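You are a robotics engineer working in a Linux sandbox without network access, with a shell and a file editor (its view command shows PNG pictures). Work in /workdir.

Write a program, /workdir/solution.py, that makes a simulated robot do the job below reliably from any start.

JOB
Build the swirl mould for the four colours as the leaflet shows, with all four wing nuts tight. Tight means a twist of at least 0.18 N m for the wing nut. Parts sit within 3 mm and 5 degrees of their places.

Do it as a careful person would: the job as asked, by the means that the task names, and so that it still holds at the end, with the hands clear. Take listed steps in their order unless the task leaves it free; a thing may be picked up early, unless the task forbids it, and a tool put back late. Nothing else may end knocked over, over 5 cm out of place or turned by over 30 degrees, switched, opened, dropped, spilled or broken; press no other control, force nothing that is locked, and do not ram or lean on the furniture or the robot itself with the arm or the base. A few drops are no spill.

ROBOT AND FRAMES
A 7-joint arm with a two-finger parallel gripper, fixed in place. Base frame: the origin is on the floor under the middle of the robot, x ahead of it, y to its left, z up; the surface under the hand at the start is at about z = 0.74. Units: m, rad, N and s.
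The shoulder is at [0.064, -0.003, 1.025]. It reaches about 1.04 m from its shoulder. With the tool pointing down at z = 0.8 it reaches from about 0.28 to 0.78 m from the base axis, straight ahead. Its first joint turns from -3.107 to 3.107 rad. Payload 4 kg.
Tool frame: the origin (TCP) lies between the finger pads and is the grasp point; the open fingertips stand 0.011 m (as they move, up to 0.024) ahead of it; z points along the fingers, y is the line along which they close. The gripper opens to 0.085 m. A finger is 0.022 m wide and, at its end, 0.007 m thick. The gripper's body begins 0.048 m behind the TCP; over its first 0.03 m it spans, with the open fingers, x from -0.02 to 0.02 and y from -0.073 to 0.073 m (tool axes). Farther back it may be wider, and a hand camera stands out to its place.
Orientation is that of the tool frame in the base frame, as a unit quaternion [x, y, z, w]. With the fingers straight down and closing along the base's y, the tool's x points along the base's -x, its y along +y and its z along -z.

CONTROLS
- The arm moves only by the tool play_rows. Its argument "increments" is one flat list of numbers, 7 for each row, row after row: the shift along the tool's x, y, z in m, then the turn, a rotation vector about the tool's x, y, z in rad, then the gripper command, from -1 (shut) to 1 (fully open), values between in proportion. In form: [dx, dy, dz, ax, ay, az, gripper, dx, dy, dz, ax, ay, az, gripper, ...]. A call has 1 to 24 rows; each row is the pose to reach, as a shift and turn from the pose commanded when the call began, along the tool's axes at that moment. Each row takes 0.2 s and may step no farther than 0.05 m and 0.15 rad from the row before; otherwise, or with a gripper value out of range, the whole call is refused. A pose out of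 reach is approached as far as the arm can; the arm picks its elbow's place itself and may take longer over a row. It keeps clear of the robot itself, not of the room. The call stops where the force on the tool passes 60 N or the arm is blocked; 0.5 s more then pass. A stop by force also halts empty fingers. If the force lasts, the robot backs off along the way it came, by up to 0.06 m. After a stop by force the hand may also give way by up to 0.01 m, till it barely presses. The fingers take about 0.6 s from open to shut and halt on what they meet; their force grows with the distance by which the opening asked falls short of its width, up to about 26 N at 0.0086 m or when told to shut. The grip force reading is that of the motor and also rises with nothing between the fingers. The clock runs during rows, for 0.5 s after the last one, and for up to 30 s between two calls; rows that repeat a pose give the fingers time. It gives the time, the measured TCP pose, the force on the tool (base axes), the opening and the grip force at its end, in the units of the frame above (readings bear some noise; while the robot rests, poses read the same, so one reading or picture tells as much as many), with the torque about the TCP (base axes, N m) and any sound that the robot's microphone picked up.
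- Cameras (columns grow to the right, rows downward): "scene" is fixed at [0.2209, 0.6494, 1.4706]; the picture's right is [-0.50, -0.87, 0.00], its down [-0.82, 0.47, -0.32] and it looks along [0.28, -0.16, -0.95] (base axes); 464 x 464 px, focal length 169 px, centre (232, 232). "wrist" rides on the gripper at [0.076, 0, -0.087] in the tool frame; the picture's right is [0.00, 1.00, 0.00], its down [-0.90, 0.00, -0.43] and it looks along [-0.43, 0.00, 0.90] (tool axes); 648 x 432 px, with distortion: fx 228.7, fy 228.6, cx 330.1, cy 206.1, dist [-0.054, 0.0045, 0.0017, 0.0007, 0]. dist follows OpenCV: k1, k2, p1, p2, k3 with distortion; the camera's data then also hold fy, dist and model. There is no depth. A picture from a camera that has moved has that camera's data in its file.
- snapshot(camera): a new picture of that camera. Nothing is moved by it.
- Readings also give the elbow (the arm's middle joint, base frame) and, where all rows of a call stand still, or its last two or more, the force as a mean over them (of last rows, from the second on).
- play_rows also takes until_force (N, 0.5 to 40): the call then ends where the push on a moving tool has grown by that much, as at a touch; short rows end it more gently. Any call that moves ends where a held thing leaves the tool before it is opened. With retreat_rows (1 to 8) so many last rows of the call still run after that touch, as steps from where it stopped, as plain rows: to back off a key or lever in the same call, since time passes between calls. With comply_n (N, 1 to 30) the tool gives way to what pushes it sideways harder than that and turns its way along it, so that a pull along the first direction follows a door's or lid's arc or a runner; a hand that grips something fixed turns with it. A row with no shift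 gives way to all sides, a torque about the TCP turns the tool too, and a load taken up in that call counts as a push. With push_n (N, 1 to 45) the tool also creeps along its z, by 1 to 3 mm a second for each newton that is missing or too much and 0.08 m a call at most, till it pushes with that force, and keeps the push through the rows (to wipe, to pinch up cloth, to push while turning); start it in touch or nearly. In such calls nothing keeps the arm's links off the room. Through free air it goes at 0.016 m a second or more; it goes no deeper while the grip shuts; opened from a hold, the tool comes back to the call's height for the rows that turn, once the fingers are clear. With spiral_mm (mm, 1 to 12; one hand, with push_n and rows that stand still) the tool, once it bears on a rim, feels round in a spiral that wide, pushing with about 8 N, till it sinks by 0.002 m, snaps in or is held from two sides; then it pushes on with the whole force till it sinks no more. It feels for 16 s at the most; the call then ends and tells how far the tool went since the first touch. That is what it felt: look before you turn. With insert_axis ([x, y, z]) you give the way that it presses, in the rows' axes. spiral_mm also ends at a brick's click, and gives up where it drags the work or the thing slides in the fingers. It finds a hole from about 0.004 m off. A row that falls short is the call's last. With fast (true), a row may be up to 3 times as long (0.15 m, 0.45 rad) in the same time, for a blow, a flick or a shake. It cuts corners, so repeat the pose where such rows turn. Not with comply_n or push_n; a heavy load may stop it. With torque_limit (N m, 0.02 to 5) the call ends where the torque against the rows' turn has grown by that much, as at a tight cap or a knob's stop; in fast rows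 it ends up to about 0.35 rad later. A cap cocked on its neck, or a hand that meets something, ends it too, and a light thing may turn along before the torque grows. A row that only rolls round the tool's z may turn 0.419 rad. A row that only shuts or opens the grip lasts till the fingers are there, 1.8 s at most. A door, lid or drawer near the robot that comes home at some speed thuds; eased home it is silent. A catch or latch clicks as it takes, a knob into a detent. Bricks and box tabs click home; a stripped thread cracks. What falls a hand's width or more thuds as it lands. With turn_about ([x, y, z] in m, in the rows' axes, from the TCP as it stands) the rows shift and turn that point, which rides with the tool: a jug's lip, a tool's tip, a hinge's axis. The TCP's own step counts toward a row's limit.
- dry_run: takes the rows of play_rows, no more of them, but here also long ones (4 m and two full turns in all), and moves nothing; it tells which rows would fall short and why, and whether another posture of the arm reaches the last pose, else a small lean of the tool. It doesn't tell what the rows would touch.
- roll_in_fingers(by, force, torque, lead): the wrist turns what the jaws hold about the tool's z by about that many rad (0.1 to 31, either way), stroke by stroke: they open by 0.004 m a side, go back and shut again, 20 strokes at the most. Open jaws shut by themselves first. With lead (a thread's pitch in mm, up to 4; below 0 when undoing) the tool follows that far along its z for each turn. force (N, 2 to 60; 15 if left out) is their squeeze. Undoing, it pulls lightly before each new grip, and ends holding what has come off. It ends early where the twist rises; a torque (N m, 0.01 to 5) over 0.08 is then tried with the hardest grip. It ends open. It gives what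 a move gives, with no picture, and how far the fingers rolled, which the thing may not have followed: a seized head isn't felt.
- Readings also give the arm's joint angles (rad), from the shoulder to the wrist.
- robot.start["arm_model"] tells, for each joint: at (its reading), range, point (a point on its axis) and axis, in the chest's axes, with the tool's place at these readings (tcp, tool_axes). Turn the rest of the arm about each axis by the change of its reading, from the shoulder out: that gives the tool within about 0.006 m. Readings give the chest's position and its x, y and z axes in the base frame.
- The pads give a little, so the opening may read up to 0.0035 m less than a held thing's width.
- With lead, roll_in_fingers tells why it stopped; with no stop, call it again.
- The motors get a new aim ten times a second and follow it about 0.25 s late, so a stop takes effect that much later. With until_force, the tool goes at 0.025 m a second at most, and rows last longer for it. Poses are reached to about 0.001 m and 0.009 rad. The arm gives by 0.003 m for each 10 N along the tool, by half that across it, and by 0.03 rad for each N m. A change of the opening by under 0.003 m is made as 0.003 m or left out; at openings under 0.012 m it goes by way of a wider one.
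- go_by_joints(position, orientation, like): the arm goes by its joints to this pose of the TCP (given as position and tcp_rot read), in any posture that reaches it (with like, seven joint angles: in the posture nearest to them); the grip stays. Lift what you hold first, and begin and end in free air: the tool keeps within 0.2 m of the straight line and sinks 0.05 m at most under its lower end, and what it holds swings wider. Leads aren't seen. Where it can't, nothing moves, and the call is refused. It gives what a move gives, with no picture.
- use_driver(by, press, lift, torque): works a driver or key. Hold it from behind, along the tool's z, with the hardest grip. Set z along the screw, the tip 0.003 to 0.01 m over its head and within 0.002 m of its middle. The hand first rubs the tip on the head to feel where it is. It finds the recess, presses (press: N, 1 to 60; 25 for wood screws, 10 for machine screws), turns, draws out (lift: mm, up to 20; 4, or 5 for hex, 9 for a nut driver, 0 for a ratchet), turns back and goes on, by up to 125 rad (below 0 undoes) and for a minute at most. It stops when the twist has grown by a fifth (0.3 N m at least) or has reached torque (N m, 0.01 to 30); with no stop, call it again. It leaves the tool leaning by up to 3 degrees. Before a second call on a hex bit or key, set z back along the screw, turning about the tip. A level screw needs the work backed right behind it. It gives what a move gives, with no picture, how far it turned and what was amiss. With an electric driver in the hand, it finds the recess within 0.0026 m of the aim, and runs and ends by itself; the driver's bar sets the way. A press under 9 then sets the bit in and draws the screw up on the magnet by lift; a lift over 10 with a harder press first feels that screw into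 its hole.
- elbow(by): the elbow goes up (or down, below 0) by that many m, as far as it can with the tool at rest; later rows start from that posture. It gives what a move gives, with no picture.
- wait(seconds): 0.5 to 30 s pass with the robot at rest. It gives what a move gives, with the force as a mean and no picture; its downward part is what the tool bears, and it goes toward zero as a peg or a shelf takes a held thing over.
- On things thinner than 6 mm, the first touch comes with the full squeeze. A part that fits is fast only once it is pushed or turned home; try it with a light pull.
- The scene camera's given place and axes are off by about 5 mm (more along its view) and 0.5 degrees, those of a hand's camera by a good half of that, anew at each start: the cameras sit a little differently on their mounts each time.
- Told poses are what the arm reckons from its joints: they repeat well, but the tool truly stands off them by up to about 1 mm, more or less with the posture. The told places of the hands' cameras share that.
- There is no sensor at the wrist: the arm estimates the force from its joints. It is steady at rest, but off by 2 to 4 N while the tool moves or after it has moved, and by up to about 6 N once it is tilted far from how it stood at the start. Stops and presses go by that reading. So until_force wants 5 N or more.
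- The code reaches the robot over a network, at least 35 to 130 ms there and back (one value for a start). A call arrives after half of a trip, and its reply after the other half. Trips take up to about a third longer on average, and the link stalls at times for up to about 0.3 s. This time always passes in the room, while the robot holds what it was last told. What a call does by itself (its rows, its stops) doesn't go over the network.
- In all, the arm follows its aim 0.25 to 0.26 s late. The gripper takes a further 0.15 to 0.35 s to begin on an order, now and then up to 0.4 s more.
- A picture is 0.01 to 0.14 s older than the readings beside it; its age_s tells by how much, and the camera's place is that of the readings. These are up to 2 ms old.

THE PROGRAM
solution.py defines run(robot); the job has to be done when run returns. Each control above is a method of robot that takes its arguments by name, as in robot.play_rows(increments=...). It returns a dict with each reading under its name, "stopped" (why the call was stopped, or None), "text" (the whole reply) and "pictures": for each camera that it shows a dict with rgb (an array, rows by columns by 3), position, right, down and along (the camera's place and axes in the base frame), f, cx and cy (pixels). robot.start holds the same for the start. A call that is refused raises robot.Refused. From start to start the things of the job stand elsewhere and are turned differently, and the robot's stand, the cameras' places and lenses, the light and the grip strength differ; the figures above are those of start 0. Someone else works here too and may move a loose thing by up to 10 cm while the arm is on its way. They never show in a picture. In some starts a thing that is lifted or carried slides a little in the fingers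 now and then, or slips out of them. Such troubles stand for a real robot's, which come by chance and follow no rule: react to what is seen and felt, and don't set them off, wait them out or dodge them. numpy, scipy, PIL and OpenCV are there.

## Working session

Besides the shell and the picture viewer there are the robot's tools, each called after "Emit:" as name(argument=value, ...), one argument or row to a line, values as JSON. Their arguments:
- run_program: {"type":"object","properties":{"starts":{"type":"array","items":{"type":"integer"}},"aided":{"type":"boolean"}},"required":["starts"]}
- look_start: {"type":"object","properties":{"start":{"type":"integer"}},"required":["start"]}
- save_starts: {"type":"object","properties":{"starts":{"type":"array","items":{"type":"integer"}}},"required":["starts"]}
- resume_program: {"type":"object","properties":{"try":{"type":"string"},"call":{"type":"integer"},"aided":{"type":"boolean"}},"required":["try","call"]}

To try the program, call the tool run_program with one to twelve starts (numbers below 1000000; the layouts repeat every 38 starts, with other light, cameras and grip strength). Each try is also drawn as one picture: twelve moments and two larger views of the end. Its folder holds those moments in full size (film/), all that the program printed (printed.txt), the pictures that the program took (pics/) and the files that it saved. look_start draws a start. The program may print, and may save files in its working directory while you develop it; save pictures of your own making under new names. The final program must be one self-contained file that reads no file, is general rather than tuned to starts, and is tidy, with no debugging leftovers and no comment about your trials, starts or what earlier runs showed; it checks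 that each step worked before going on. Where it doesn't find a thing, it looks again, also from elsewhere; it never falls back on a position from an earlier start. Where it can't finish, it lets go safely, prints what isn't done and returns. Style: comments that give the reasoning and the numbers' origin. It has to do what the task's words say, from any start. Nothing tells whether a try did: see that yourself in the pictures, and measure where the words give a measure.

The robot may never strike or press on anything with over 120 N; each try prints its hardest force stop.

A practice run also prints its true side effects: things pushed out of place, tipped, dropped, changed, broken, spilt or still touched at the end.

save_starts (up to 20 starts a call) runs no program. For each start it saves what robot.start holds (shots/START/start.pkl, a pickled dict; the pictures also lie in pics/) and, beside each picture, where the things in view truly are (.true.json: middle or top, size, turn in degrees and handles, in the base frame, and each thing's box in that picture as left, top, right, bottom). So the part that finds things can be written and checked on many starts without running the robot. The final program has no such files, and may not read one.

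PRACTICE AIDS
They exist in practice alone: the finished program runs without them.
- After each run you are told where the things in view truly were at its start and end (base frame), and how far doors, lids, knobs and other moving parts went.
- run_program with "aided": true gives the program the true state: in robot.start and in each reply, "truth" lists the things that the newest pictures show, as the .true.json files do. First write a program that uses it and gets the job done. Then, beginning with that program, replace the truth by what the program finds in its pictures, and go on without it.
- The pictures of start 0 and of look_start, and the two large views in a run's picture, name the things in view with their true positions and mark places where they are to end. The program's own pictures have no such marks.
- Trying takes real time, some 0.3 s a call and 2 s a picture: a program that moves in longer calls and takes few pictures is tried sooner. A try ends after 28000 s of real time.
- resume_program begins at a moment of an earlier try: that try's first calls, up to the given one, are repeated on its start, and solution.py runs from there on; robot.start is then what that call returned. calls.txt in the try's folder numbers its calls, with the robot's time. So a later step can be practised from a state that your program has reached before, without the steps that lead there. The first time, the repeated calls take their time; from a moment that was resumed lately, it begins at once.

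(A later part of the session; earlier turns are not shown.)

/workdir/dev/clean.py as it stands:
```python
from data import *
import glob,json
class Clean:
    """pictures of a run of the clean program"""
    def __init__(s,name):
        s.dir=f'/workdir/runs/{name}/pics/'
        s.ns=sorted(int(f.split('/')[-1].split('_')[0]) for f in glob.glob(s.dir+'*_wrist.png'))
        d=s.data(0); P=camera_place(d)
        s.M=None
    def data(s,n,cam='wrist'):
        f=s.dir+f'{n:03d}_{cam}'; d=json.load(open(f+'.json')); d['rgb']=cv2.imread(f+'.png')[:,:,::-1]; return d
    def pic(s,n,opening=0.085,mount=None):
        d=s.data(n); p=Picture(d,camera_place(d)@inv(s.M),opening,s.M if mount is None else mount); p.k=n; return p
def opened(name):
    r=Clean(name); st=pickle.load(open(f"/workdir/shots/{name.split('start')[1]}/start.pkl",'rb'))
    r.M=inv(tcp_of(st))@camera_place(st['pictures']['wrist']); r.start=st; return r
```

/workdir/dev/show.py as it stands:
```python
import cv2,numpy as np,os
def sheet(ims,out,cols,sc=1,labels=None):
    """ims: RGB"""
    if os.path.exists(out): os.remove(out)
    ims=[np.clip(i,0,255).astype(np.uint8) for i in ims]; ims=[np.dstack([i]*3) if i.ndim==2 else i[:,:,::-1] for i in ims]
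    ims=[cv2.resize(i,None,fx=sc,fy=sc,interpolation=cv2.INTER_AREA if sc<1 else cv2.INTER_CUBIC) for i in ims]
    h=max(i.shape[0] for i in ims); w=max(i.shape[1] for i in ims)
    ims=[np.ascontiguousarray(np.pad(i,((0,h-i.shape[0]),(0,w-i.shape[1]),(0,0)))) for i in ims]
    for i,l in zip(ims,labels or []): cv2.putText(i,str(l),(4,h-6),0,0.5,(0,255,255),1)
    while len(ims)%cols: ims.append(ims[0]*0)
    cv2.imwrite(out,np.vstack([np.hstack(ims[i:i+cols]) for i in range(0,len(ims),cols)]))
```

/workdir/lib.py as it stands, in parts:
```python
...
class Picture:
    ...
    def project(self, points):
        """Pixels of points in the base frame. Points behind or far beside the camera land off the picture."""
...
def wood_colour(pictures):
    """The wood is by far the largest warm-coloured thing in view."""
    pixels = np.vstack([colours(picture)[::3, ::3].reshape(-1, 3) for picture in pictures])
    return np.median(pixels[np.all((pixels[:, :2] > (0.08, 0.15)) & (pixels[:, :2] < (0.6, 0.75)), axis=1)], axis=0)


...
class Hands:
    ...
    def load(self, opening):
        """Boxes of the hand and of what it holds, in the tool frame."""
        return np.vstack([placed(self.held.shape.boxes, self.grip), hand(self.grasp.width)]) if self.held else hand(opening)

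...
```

```bash
cd /workdir; cat src/70_hands.py
```

```text
# ---------------------------------------------------------------------------
# Handling: look, take, carry, slide home, screw down.
# ---------------------------------------------------------------------------

TOUCH = 7  # N; the force reading is off by up to 4 N on the move
PULL = 6  # N; one end of the mould weighs about 9 N
CREEP = 8 * MM  # rows this short end gently at a touch
HUB, PAST_WINGS = 14.6 * MM, 46 * MM  # openings: on a nut's barrel, and clear of its wings at any turn
TWIST = 0.45  # N m; 0.18 is asked for, and the reading's noise is about 0.07
# The pads don't square up what they hold by edges 3 mm wide. In degrees: as taken, and after a push.
WOBBLE = {DIVIDER: (0.8, 2.5), NUT: (5, 5)}
# Where a part catches, it is tried again so much aside, in steps of 0.9 mm. All parts have about 1 mm of play.
NUDGES = [(0, 0), (0, 0), (0, 1), (0, -1), (1, 0), (-1, 0), (0, 2), (0, -2), (1, 1), (-1, -1), (1, -1), (-1, 1), (0, 3), (0, -3)]
LOOKOUT = 1.05  # the fingers pass over the leaflet's top, 0.27 m above the table
ROLL_STEP = 0.2  # faster rolls make the arm swing its elbow


class Hands:
    def __init__(self, robot):
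        self.robot = robot
        self.arm = Arm(robot)
        self.mount = inv(self.arm.tcp) @ camera_place(robot.start["pictures"]["wrist"])
        self.world = None
        self.held = self.grasp = None
        self.grip = self.taken = None  # the held thing's pose in the tool frame: as last seen, and as taken
        self.retries = 0  # troubles with the part that is now held
        self.release = WIDEST  # the opening that there is room for where the hand last went in
        self.among_things = False  # whether the fingers may be round something
        self.doubt = None  # a shape and a seat, while it isn't known whether the part went in

    def look(self):
        data = self.robot.snapshot(camera="wrist")["pictures"]["wrist"]
        if self.held:
            self.held.pose = self.arm.tcp @ self.grip
        return Picture(data, self.arm.tcp, self.arm.opening, self.mount)

    def load(self, opening):
        """Boxes of the hand and of what it holds, in the tool frame."""
        return np.vstack([placed(self.held.shape.boxes, self.grip), hand(self.grasp.width)]) if self.held else hand(opening)

    def follow(self, rows, jaws=None):
        """A move through free air, which has to arrive."""
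        def short():
            return not within(self.arm.tcp, rows[-1], 4 * MM, 2 * DEG)

        stopped = self.arm.play(rows, jaws)
        # After a long way the arm may still lag. And a stop by force may have shifted its command, which shows only now.
        for _ in range(2):
            if not stopped and short():
                stopped = self.arm.play(rows_along([self.arm.aim, rows[-1]]) + rows[-1:])
                self.arm.sync()
        if stopped or short():
            self.arm.aim = self.arm.aim if stopped else self.arm.tcp
            raise Trouble(f"the arm did not get where it should ({stopped or 'it fell short'})")
        self.arm.sync()

    def go(self, target, jaws=None, step=ROW_SHIFT):
        self.follow(rows_along([self.arm.aim, target], step), jaws)

    def raise_elbow(self):
        """Rolling swings the elbow out, but plans have it straight up."""
        if abs(self.arm.reply["joint angles"][2]) > 0.35:
            self.arm.call(self.robot.elbow, by=0.2)

    def right_shoulder(self):
        """The same shape of the arm can be had with the first and third joints turned half round, close to their stops.

        With the upper arm upright, as it is when the hand is drawn in, the two turn back and the tool stays put.
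        """
        self.raise_elbow()
        if abs(self.arm.reply["joint angles"][2]) > np.pi / 2:
            azimuth, _, _, roll = to_polar(self.arm.tcp)[:4]
            T = from_polar(azimuth, 0.34, LOOKOUT, np.clip(roll, -2, 2))
            self.arm.go(T)
            self.raise_elbow()
            self.arm.call(self.robot.go_by_joints, position=T[:3, 3].tolist(), like=solve(T).tolist(),
                          orientation=Rotation.from_matrix(T[:3, :3]).as_quat().tolist())

    def travel(self, goal, jaws=None):
        self.raise_elbow()
        rows = route(self.arm.aim, goal, self.load(max(self.arm.jaws, jaws or 0)), self.world.obstacles(self.held))
        if not rows:
            raise Trouble("there is no clear way")
        self.follow(rows, jaws)
        self.raise_elbow()

    def locate(self, thing, picture):
        """One picture tells little of depth, so the thing keeps its height and tilt if it can."""
        for play in (spread(2, 0.2, 0.2, 2), spread(2, 1, 0.5, 2)):
            found = fit(thing.shape, thing.pose, [picture], self.world.boxes(thing), play, search=8)
            if found.support > SEEN:
                thing.pose = found.pose
                return
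        raise Trouble(f"the {thing.shape.name} is not where it was")

    def holding(self):
        """The pads give a little, and a part that sits askew spreads them."""
        return -2.2 * MM < self.arm.opening - self.grasp.width < 3.5 * MM

    def locate_held(self, picture):
        """A held part sits as it was taken, unless the picture agrees better with its having slid or swung."""
        shape, others, tool = self.held.shape, self.world.boxes(self.held), picture.tool
        # It can move only in the plane of the pads, and its weight draws it down.
        frame = tool @ shift(z=fingertip(picture.opening) - 8 * MM) @ turn_y(np.arctan2(-tool[2, 0], -tool[2, 2]))
        little, much = np.array(WOBBLE.get(shape, (0.4, 0.4))) * DEG

        def attempt(start, side, down, wobble, turn, search):
            play = [side * MM, 0.3 * MM, down * MM, wobble, wobble + turn * DEG, wobble]
            return fit(shape, start, [picture], others, play, frame, search)

        def matches(one):
            return one.support * one.count

        taken = tool @ self.taken
        found, slid = attempt(taken, 0.6, 0.6, little, 0, 4), attempt(taken, 1.2, 4, much, 1.6, 14)
        if slid.support < SEEN:
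            swung = max((attempt(frame @ turn_y(swing * DEG) @ inv(frame) @ taken, 2, 4, much, 3, 14) for swing in range(-90, 91, 6)),
                        key=lambda one: one.support * (one.count > 30))
            slid = swung if swung.support > SEEN + 0.1 else slid
        if slid.support > found.support + 0.06:
            found, self.taken = slid, inv(tool) @ slid.pose
        # A part that hung on end may have slid far along its length. Its long edges still match then, but fewer in all.
        if abs(self.taken[1, 0]) < 0.5:
            along = max((attempt(found.pose @ shift(far * MM), 2, 2, little, 1, 8) for far in range(-70, 71, 5)), key=matches)
            if gap(along.pose, found.pose)[0] > 8 * MM and along.support > SEEN and matches(along) > matches(found) + 7:
                self.grip = self.taken = inv(tool) @ along.pose
                raise Trouble(f"the {shape.name} has slid far in the fingers")
        if found.support < GLIMPSED or not self.holding():
            raise Trouble(f"the {shape.name} has moved in the fingers")
        self.held.pose, self.grip = found.pose, inv(tool) @ found.pose

    def locate_mould(self, pictures, parts=()):
        """Fits the mould as a whole, which may have been nudged, then each of these parts within its play."""
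        world = self.world
        built = world.built()
        whole, others = joined(built, world.base.pose), world.boxes(*built)
        T = pose((*world.base.pose[:2, 3], TABLE), heading(world.base.pose[:3, 0]) * UP)
        found = fit(whole, T, pictures, others, spread(2, 0.4, 0.05, 1))
        nudged = fit(whole, T, pictures, others, spread(7, 0.4, 0.05, 3), search=24)
        found = nudged if nudged.support > found.support + 0.03 else found
        if found.support < GLIMPSED:
            raise Trouble("the mould is not where it was")
        world.move_mould(found.pose)
        for thing in parts:
            found = fit_seated(world, thing, pictures)
            if found.support > SEEN and found.count > 15:
                thing.pose = found.pose

    def look_closely(self, thing):
        """Three pictures of a part, with the hand rolled between them, from as low and near as there is room for."""
        def sees_top(T):
            x, y, z = carry(inv(T @ self.mount), top)
            return abs(x) < 1.2 * z and abs(y) < 0.8 * z  # a little within the camera's field

        top = np.r_[middle(thing.shape, thing.pose)[:2], corners(thing.boxes)[:, 2].max()]
        (azimuth, radius), obstacles = to_polar(pose(top))[:2], self.world.obstacles()
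        rolls = np.linspace(1, -1, 7) * np.copysign(80 * DEG, to_polar(self.arm.tcp)[3])
        for above, back in sorted(itertools.product(np.arange(0.06, 0.24, 0.02), np.arange(0, 0.32, 0.02)), key=sum):
            place = min(azimuth, LEFTMOST), radius - np.copysign(back, radius - 0.45), min(top[2], OVERHEAD) + above
            poses = [from_polar(*place, roll) for roll in rolls]
            if (sees_top(poses[0]) or sees_top(poses[-1])) and all(
                    joints(T) is not None and clearance(placed(hand(WIDEST), T), obstacles) > 0.025 for T in poses):
                self.travel(poses[0], WIDEST)
                pictures = [self.look()]
                for half in (poses[:4], poses[3:]):
                    self.follow(rows_along(half))
                    pictures.append(self.look())
                return pictures
        raise Trouble("there is no room for a closer look")

    def confirm(self, thing):
        """Sees to it that a part is in its seat, and a tight nut down on its bar.

        Steel on steel hardly shows from some sides, so if one picture isn't enough, more are taken.
        """
        for look in (lambda: [self.look()], lambda: self.look_closely(thing)):
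            pictures = look()
            self.locate_mould(pictures, self.world.built(WALL, PIN, END))
            found = fit_seated(self.world, thing, pictures)
            raised = lowest(thing.shape, found.pose) - (self.world.base.pose @ thing.seat)[2, 3]
            if found.support > SEEN and (raised < 2.5 * MM or not thing.tight):
                thing.pose = found.pose
                return
        raise self.unseat(thing, "does not show in its seat")

    def unseat(self, thing, why):
        """The part no longer counts as built in, till its seat has been looked into. Returns the trouble to raise."""
        self.world.things.remove(thing)
        self.doubt = thing.shape, thing.seat
        return Trouble(f"the {thing.shape.name} {why}")

    def reach_in(self, tool, what):
        self.among_things = True
        self.go(tool @ shift(z=-0.035))
        if self.arm.go(tool, step=CREEP, until_force=TOUCH) and gap(self.arm.tcp, tool)[0] > 2.5 * MM:
            raise Trouble(f"the fingers met something on their way to the {what.name}")

    def take(self, thing, move):
        thing.pose, self.grasp, self.release = move.take.part, move.grasp, move.take.opening
        self.travel(thing.pose @ move.grasp.pose @ shift(z=-STAND_OFF), self.release)
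        self.locate(thing, self.look())
        tool = thing.pose @ move.grasp.pose
        self.reach_in(tool, thing.shape)
        above = self.world.headroom(placed(hand(move.grasp.width), tool), thing)
        if above < 2.5 * MM:
            # The hand's height is uncertain by much of so low a hold, so the nearly shut fingers feel for the ground.
            self.arm.set_jaws(move.grasp.width + 7 * MM)
            advance = fingertip(move.grasp.width) - fingertip(self.arm.opening)
            self.arm.go(moved(tool, -(above + advance + 4 * MM) * UP), step=CREEP / 2, until_force=TOUCH)
            self.arm.go(moved(self.arm.tcp, advance * -tool[2, 2] * UP))
        self.arm.set_jaws(0)
        if not self.holding():
            raise Trouble(f"the fingers missed the {thing.shape.name}")
        # The pads square the part up; along them it stays where the arm found it.
        off = inv(self.arm.tcp) @ tool
        self.held, self.retries = thing, 0
        self.grip = self.taken = pose(off[:3, 3] * (1, 0, 1), rotvec(off) * (0, 1, 0)) @ inv(move.grasp.pose)

    def lift(self, height):
        self.go(moved(self.arm.aim, height * UP), step=0.015)

    def stuck(self):
        """A light pull tells whether a held nut has caught on its stud, and would lift the mould. If so, it is let down again."""
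        start = self.arm.aim
        self.arm.go(moved(start, 9 * MM * UP), step=CREEP / 2)
        if self.arm.force[2] > -PULL:
            return False
        self.arm.go(start, step=CREEP / 2)
        return True

    def leave_brink(self):
        """A part that slips out near the table's edge may fall to the floor, so it comes inwards before it goes up."""
        world, load, start = self.world, self.load(0), self.arm.aim

        def free(T):
            return (joints(T) is not None and clearance(placed(load, T), world.obstacles(self.held)) > 0.025
                    and clearance(placed(self.held.shape.boxes, T @ self.grip), world.keep_out[-1:], 0.1) > 1.5 * CROWDED)

        lengths = np.arange(0.02, BRINK - world.from_edge(middle(self.held.shape, start @ self.grip)), 0.01)
        path = list(itertools.takewhile(free, (moved(start, length * world.table[:3, 0]) for length in lengths)))
        if path:
            self.go(path[-1], step=0.015)

    def let_go(self, opening):
        if self.held:
            self.held.pose, self.held = self.arm.tcp @ self.grip, None
        self.release = opening
        self.arm.set_jaws(opening)
        if abs(self.arm.tcp[2, 1]) > 0.7:  # one finger is under the part, and would tip it if it left along its own length
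            self.go(moved(self.arm.aim, -0.017 * unit(self.arm.tcp[:3, 2] * (1, 1, 0))), step=CREEP / 2)
        self.go(self.arm.aim @ shift(z=-STAND_OFF), step=0.02)
        self.among_things = False

    def sink(self, height, pushes=1):
        """Lowers the held part's origin to a height, pushing on past so many touches. Returns how far it stays above."""
        for _ in range(pushes):
            above = (self.arm.tcp @ self.grip)[2, 3] - height
            self.arm.go(moved(self.arm.aim, -(above + 1.5 * MM) * UP), step=CREEP, until_force=TOUCH)
            if not self.holding():
                raise Trouble(f"the {self.held.shape.name} slipped out of the fingers")
            above = (self.arm.tcp @ self.grip)[2, 3] - height
            if above < 2 * MM:
                break
        return above

    def set_down(self, leave):
        thing = self.held
        above = moved(leave.part, PULL_OUT * UP)
        self.travel(above @ inv(self.grip))
        self.locate_held(self.look())
        self.go(above @ inv(self.grip))
        if self.sink(leave.part[2, 3]) > 4 * MM:
            raise Trouble(f"something lies where the {thing.shape.name} was to be set down")
        self.let_go(leave.opening)
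        thing.pose = tipped(thing.shape, thing.pose, lowest(thing.shape, leave.part))

    def shove(self, thing, start, end):
        """Slides a part along with the shut fingers."""
        self.travel(moved(start, SHOVE_RISE * UP), 0)
        self.release = 0
        if self.arm.go(start, step=CREEP, until_force=TOUCH) and gap(self.arm.tcp, start)[0] > 4 * MM:
            raise Trouble(f"the fingers met something on their way to the {thing.shape.name}")
        self.arm.go(moved(self.arm.aim, end[:3, 3] - start[:3, 3]), step=CREEP, until_force=TOUCH)
        way = (self.arm.tcp - start)[:3, 3] * (1, 1, 0)
        thing.pose = moved(thing.pose, way - SHOVE_RUN_UP * unit(way))
        self.go(moved(self.arm.aim, -3 * MM * unit(way)))
        self.lift(SHOVE_RISE)

    def line_up(self, find_entry, nudge):
        """Brings the held part over where it has to enter. Both show in the same picture, so the camera's errors cancel."""
        for _ in range(4):
            picture = self.look()
            self.locate_held(picture)
            entry = moved(find_entry(picture), nudge)
            target = moved(entry, HOVER * UP)
            far, angle = gap(self.held.pose, target)
            if angle > 0.5 * DEG:
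                self.go(target @ inv(self.grip))
                continue
            # The arm aims in steps of half a degree. What is left of the turn is evened out about the part's foot.
            foot = carry(inv(target), (*target[:2, 3], lowest(self.held.shape, target)))
            offset = carry(target, foot) - carry(self.held.pose, foot)
            if np.hypot(*offset[:2]) > 0.5 * MM or offset[2] < -3 * MM:
                self.go(moved(self.arm.aim, self.arm.tcp[:3, 3] + offset - self.arm.aim[:3, 3]))
            if far < 3 * MM:
                break
        return entry

    def slide_in(self, home, depth, find_entry):
        """Lines the held part up and lowers it by this depth past its entry. Where it catches, it tries a little aside."""
        self.travel(moved(home, (depth + HOVER + 0.015) * UP) @ inv(self.grip))
        for x, y in NUDGES:
            entry = self.line_up(find_entry, carry(turn_z(heading(home[:3, 0])), (x, y, 0)) * 0.9 * MM)
            if self.goes_in(entry, 7 * MM, 1) and self.goes_in(entry, depth, 3):
                return
            self.lift(entry[2, 3] + HOVER - self.held.pose[2, 3])
        raise Trouble(f"the {self.held.shape.name} does not go in")

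    def build_in(self, seat, leave):
        def find_entry(picture):
            self.locate_mould([picture], world.built(GUIDES[shape][0]) if shape in GUIDES else [])
            return moved(lined_up(world, shape, seat), ENTRY[shape] * UP) @ same

        world, thing, shape = self.world, self.held, self.held.shape
        short = THREAD * (shape is NUT)
        same = inv(world.base.pose @ seat) @ moved(leave.part, -short * UP)
        self.doubt, self.release = (shape, seat), leave.opening
        self.slide_in(leave.part, ENTRY[shape] - short, find_entry)
        thing.seat, self.doubt = seat, None
        self.let_go(leave.opening)
        self.confirm(thing)

    def stand_in_holders(self, leave):
        def find_entry(picture):
            found = fit(CHEEKS, board.pose, [picture], self.world.boxes(board), spread(2, 0.4, 0.05, 0.7), search=6)
            if found.support < GLIMPSED:
                raise Trouble("the holders are not where they were")
            board.pose = found.pose
            return moved(board.pose @ slot, depth * UP)

        board, depth = self.world.all_of(DIVIDER_BOARD)[0], (SLOT_TOP - BOARD_TOP) * MM
        slot = inv(board.pose) @ leave.part
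        self.slide_in(leave.part, depth, find_entry)
        self.let_go(leave.opening)

    def goes_in(self, entry, depth, pushes):
        """Lowers the held part so far past its entry, and looks whether all its corners came along.

        A long part that catches at one end tilts the hand, or itself, with no force to speak of.
        """
        self.sink(entry[2, 3] - depth, pushes)
        self.locate_held(self.look())
        sunk = (corners(placed(self.held.shape.boxes, entry)) - corners(self.held.boxes))[:, 2].min()
        return sunk > max(depth / 2, depth - 6 * MM)

    def roll_to(self, T, roll, deeper=0.0, **options):
        """Rolls the tool, which stands at T but for its roll. Returns why it stopped early, or None."""
        start = to_polar(self.arm.aim)[3]
        shares = spaced(0, 1, ROLL_STEP / max(abs(roll - start), ROLL_STEP))[1:]
        azimuth, radius, height = to_polar(T)[:3]
        return self.arm.play([from_polar(azimuth, radius, height - share * deeper, start + share * (roll - start))
                              for share in shares], **options)

    def screw_down(self, nut):
        """Turns a nut in half turns, till it has twice in a row resisted with the twist asked.

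        The jaws shut on the barrel, so that the wings lie between the pads and can't slip past them.
        Clockwise is towards a smaller roll.
        """
        self.release = PAST_WINGS
        centre = self.world.base.pose @ nut.seat
        azimuth, radius = to_polar(centre)[:2]
        self.travel(from_polar(azimuth, radius, centre[2, 3] + 0.09, self.stroke_start(heading(nut.pose[:3, 0]) - azimuth)), PAST_WINGS)
        self.locate_mould([self.look()], [nut])
        azimuth, radius = to_polar(nut.pose)[:2]
        tool = from_polar(azimuth, radius, centre[2, 3] + 3.5 * MM + fingertip(HUB), self.stroke_start(heading(nut.pose[:3, 0]) - azimuth))
        self.roll_to(self.arm.aim, to_polar(tool)[3])
        self.reach_in(tool, NUT)
        turned, resisted = 0.0, 0
        while resisted < 2:
            self.arm.set_jaws(0)
            if abs(self.arm.opening - HUB) > 3 * MM or turned > 9 * 2 * np.pi:
                raise self.unseat(nut, "does not turn down")
            start = to_polar(self.arm.tcp)[3]
            stopped = self.roll_to(tool, -np.pi / 2, 0.8 * MM, torque_limit=TWIST)
            if stopped and "torque" not in stopped:
                raise Trouble(f"turning the nut ended early ({stopped})")
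            end = to_polar(self.arm.tcp)[3]
            turned += start - end
            # The wings lag by up to 30 degrees before they meet the pads, and the arm gives about as much again.
            resisted = 0 if not stopped else resisted + 1 if start - end < 90 * DEG else 1
            self.arm.aim = self.arm.tcp if stopped else self.arm.aim
            self.arm.set_jaws(PAST_WINGS)
            if resisted < 2:
                self.roll_to(tool, self.stroke_start(end + (25 * DEG if stopped else 0)))
        self.let_go(PAST_WINGS)
        nut.tight = True
        self.confirm(nut)

    @staticmethod
    def stroke_start(roll):
        """The roll, or the one half a turn on, that leaves at least 70 degrees to turn."""
        return (roll + 20 * DEG) % np.pi - 20 * DEG
```

```bash
cd /workdir; cat runs/040_start145/printed.txt | tail -60; cat dev/t_147.py; cat dev/data.py | head -40
```

```text
Setback: the nut slipped out of the fingers.
Setback: the nut has moved in the fingers.
Setback: the nut has moved in the fingers.
Setback: the nut had to be put down.
Setback: the nut is not where it was.
Setback: no nut is found that can be taken.
Setback: the nut is not where it was.
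Setback: the nut is not where it was.
Setback: no nut is found that can be taken.
Setback: no nut is found that can be taken.
Setback: no nut is found that can be taken.
Setback: no nut is found that can be taken.
Setback: the nut is not where it was.
Setback: no nut is found that can be taken.
Setback: no nut is found that can be taken.
Setback: no nut is found that can be taken.
Setback: no nut is found that can be taken.
Setback: no nut is found that can be taken.
Setback: no nut is found that can be taken.
Setback: no nut is found that can be taken.
Setback: no nut is found that can be taken.
Not done: 1 nut(s) to put in.
from clean import *
r=opened('040_start147')
p3=r.pic(3); sc=r.data(2,'scene')
ov=[Picture(sc,p3.tool,0.085,inv(p3.tool)@camera_place(sc)),p3]
pics=[r.pic(n) for n in r.ns if 4<n<=40]
wood=wood_colour(pics)
w=World(find_table(ov+pics,[wood_colour([p]) for p in ov]+[wood]*len(pics)))
find_mould(table_survey(w,pics,wood),w,LIKELY); print(w.base.pose[:3,3])
M=calibrate(pics,r.M,at_height(w.base.pose,TABLE)); d=inv(r.M)@M; print(d[:3,3]/MM,rotvec(d)/DEG)
for p in pics: p.set_mount(M)
print(fit(BASE,w.base.pose,pics,NO_BOXES,KINDS[BASE].spread)[1:],flush=True)
take_stock(w,pics,wood)
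for t in w.things: print(t.shape.name,middle(t.shape,t.pose))
import sys,pickle; sys.path.insert(0,'/workdir'); sys.path.insert(0,'/workdir/dev')
from lib import *
import lib
from show import sheet
np.set_printoptions(suppress=True,linewidth=200,precision=3)
KIND={'mould base':BASE,'brass pin':PIN,'long mould wall':WALL,'slotted mould end':END,'divider':DIVIDER,'spacer comb':COMB,'clamp bar':BAR,'wing nut':NUT,'divider board':DIVIDER_BOARD,'mould wall board':WALL_BOARD,'swirl mould leaflet':LEAFLET}
def true_pose(t):
    s=KIND[t['name']]; T=pose(t['centre'],(0,0,t['yaw']*DEG))
    if s is BAR: T=T@turn_z(np.pi/2)
    if s is LEAFLET: return at_height(T,0.74)@shift(0,-0.0965,0.003)@turn_x(55*DEG)
    if t['tilt']>45: T=T@turn_x(np.pi/2)
    return T@shift(z=-t['size'][2]/2)
def tcp_of(r): return pose(r['position'],Rotation.from_quat(r['tcp_rot']).as_rotvec())
def load(i):
    d=pickle.load(open(f'/workdir/data/s{i}.pkl','rb'))
    M=inv(tcp_of(d['start']))@camera_place(d['start']['pictures']['wrist'])
    pics=[Picture(x['pic'],tcp_of(x['reply']),x['reply']['opening'],M) for x in d['data']]
    th=[(KIND[t['name']],true_pose(t),t) for t in d['truth'] if t['name'] in KIND]
    return pics,th,M,d
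def draw(pic,items,others=None,sc=2,col=(255,255,0)):
    im=cv2.resize(pic.rgb,None,fx=sc,fy=sc,interpolation=cv2.INTER_CUBIC).clip(0,255).astype(np.uint8)
    for k,it in enumerate(items):
        s,T=it[:2]
        o=np.vstack([NO_BOXES]+[placed(x[0].boxes,x[1]) for j,x in enumerate(items) if j!=k])
        P,_=seen_edges(s,T,pic,o)
        for u in (pic.project(carry(T,P))+0.5)*sc-0.5: cv2.circle(im,(int(u[0]*16),int(u[1]*16)),12,col,-1,cv2.LINE_AA,4)
    return im
def wire(im,pic,boxes,sc=2,col=(255,0,0)):
    for b in boxes:
        c=corners(b[None])
        for i,j in itertools.combinations(range(8),2):
            if bin(i^j).count('1')==1:
                u=(pic.project(np.linspace(c[i],c[j],6))+0.5)*sc-0.5
                if pic.inside(u/sc,-100).all(): cv2.polylines(im,[(u*16).astype(np.int32)],False,col,1,cv2.LINE_AA,4)
    return im
def things(i):
    import json
    th={}
    for c in ('scene','wrist'):
        for t in json.load(open(f'/workdir/shots/{i}/pics/000_{c}.true.json'))['things']:
```

```bash
cd /workdir/dev; cat /tmp/147.txt; ps aux | grep python | head; ls /workdir/runs/040_start145; cat > t_145.py <<'E'
from clean import *
r=opened('040_start145'); M=pickle.load(open('/tmp/M145.pkl','rb'))
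pics=[r.pic(n,mount=M) for n in (1062,1064,1066)]
sw=[r.pic(n,mount=M) for n in r.ns if 1033<=n<=1059]
wood=wood_colour([r.pic(n,mount=M) for n in r.ns if 4<n<=40]); print(wood, len(sw))
for p in pics: print(p.tool[:3,3], p.eye)
ims=[]
for p in pics+sw:
    u=p.project(np.array([0.79,0.0,0.75])); print(p.k,u)
    im=cv2.getRectSubPix(p.rgb,(120,120),tuple(map(float,u))); ims.append(cv2.resize(im,None,fx=3,fy=3,interpolation=cv2.INTER_CUBIC).clip(0,255).astype(np.uint8))
while len(ims)%5: ims.append(0*ims[0])
cv2.imwrite('/tmp/a.png',np.vstack([np.hstack(ims[i:i+5]) for i in range(0,len(ims),5)])[:,:,::-1])
E
OMP_NUM_THREADS=1 python t_145.py; grep -i nut /workdir/runs/040_start145/*.txt | grep -v Setback | head
```

```text
[0.562 0.332 0.739]
[-2.3    5.744 -2.333] [ 0.252 -0.281 -0.053]
(np.float64(0.8501547987616099), 1615)
base [0.563 0.326 0.795]
leaflet [0.707 0.488 0.874]
wall [0.102 0.562 0.775]
wall [0.219 0.459 0.783]
divider [ 0.713 -0.011  0.796]
divider [ 0.739 -0.038  0.796]
divider [ 0.767 -0.065  0.792]
end [0.317 0.476 0.783]
end [0.222 0.36  0.783]
pin [0.281 0.338 0.798]
pin [0.243 0.291 0.798]
comb [0.395 0.146 0.754]
bar [0.722 0.079 0.76 ]
bar [0.676 0.125 0.76 ]
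nut [0.55  0.13  0.747]
nut [ 0.637 -0.006  0.758]
nut [ 0.884 -0.057  0.747]
nut [0.823 0.272 0.872]
divider board [0.693 0.008 0.752]
wall board [0.242 0.441 0.756]
agent      437  0.0  0.0   4320  2668 ?        S    07:53   0:00 grep python
calls.txt
film
film.png
pics
printed.txt
solution.py
[0.179 0.312 5.116] 12
[0.752 0.095 0.83 ] [0.774 0.022 0.916]
[0.751 0.094 0.828] [0.827 0.103 0.914]
[0.752 0.093 0.828] [0.756 0.17  0.914]
1062 [317.55   53.414]
1064 [458.12  173.724]
1066 [371.147 288.817]
1033 [179.059 404.042]
1036 [242.148 407.031]
1038 [326.418 387.541]
1040 [410.111 344.642]
1042 [493.827 258.88 ]
1044 [566.62   93.402]
1048 [261.132 213.493]
1051 [250.191   5.655]
1053 [ 359.111 -213.229]
1055 [ 781.229 -240.521]
1057 [ 781.229 -240.521]
1059 [ 781.229 -240.521]
/workdir/runs/040_start145/printed.txt:Not done: 1 nut(s) to put in.
```

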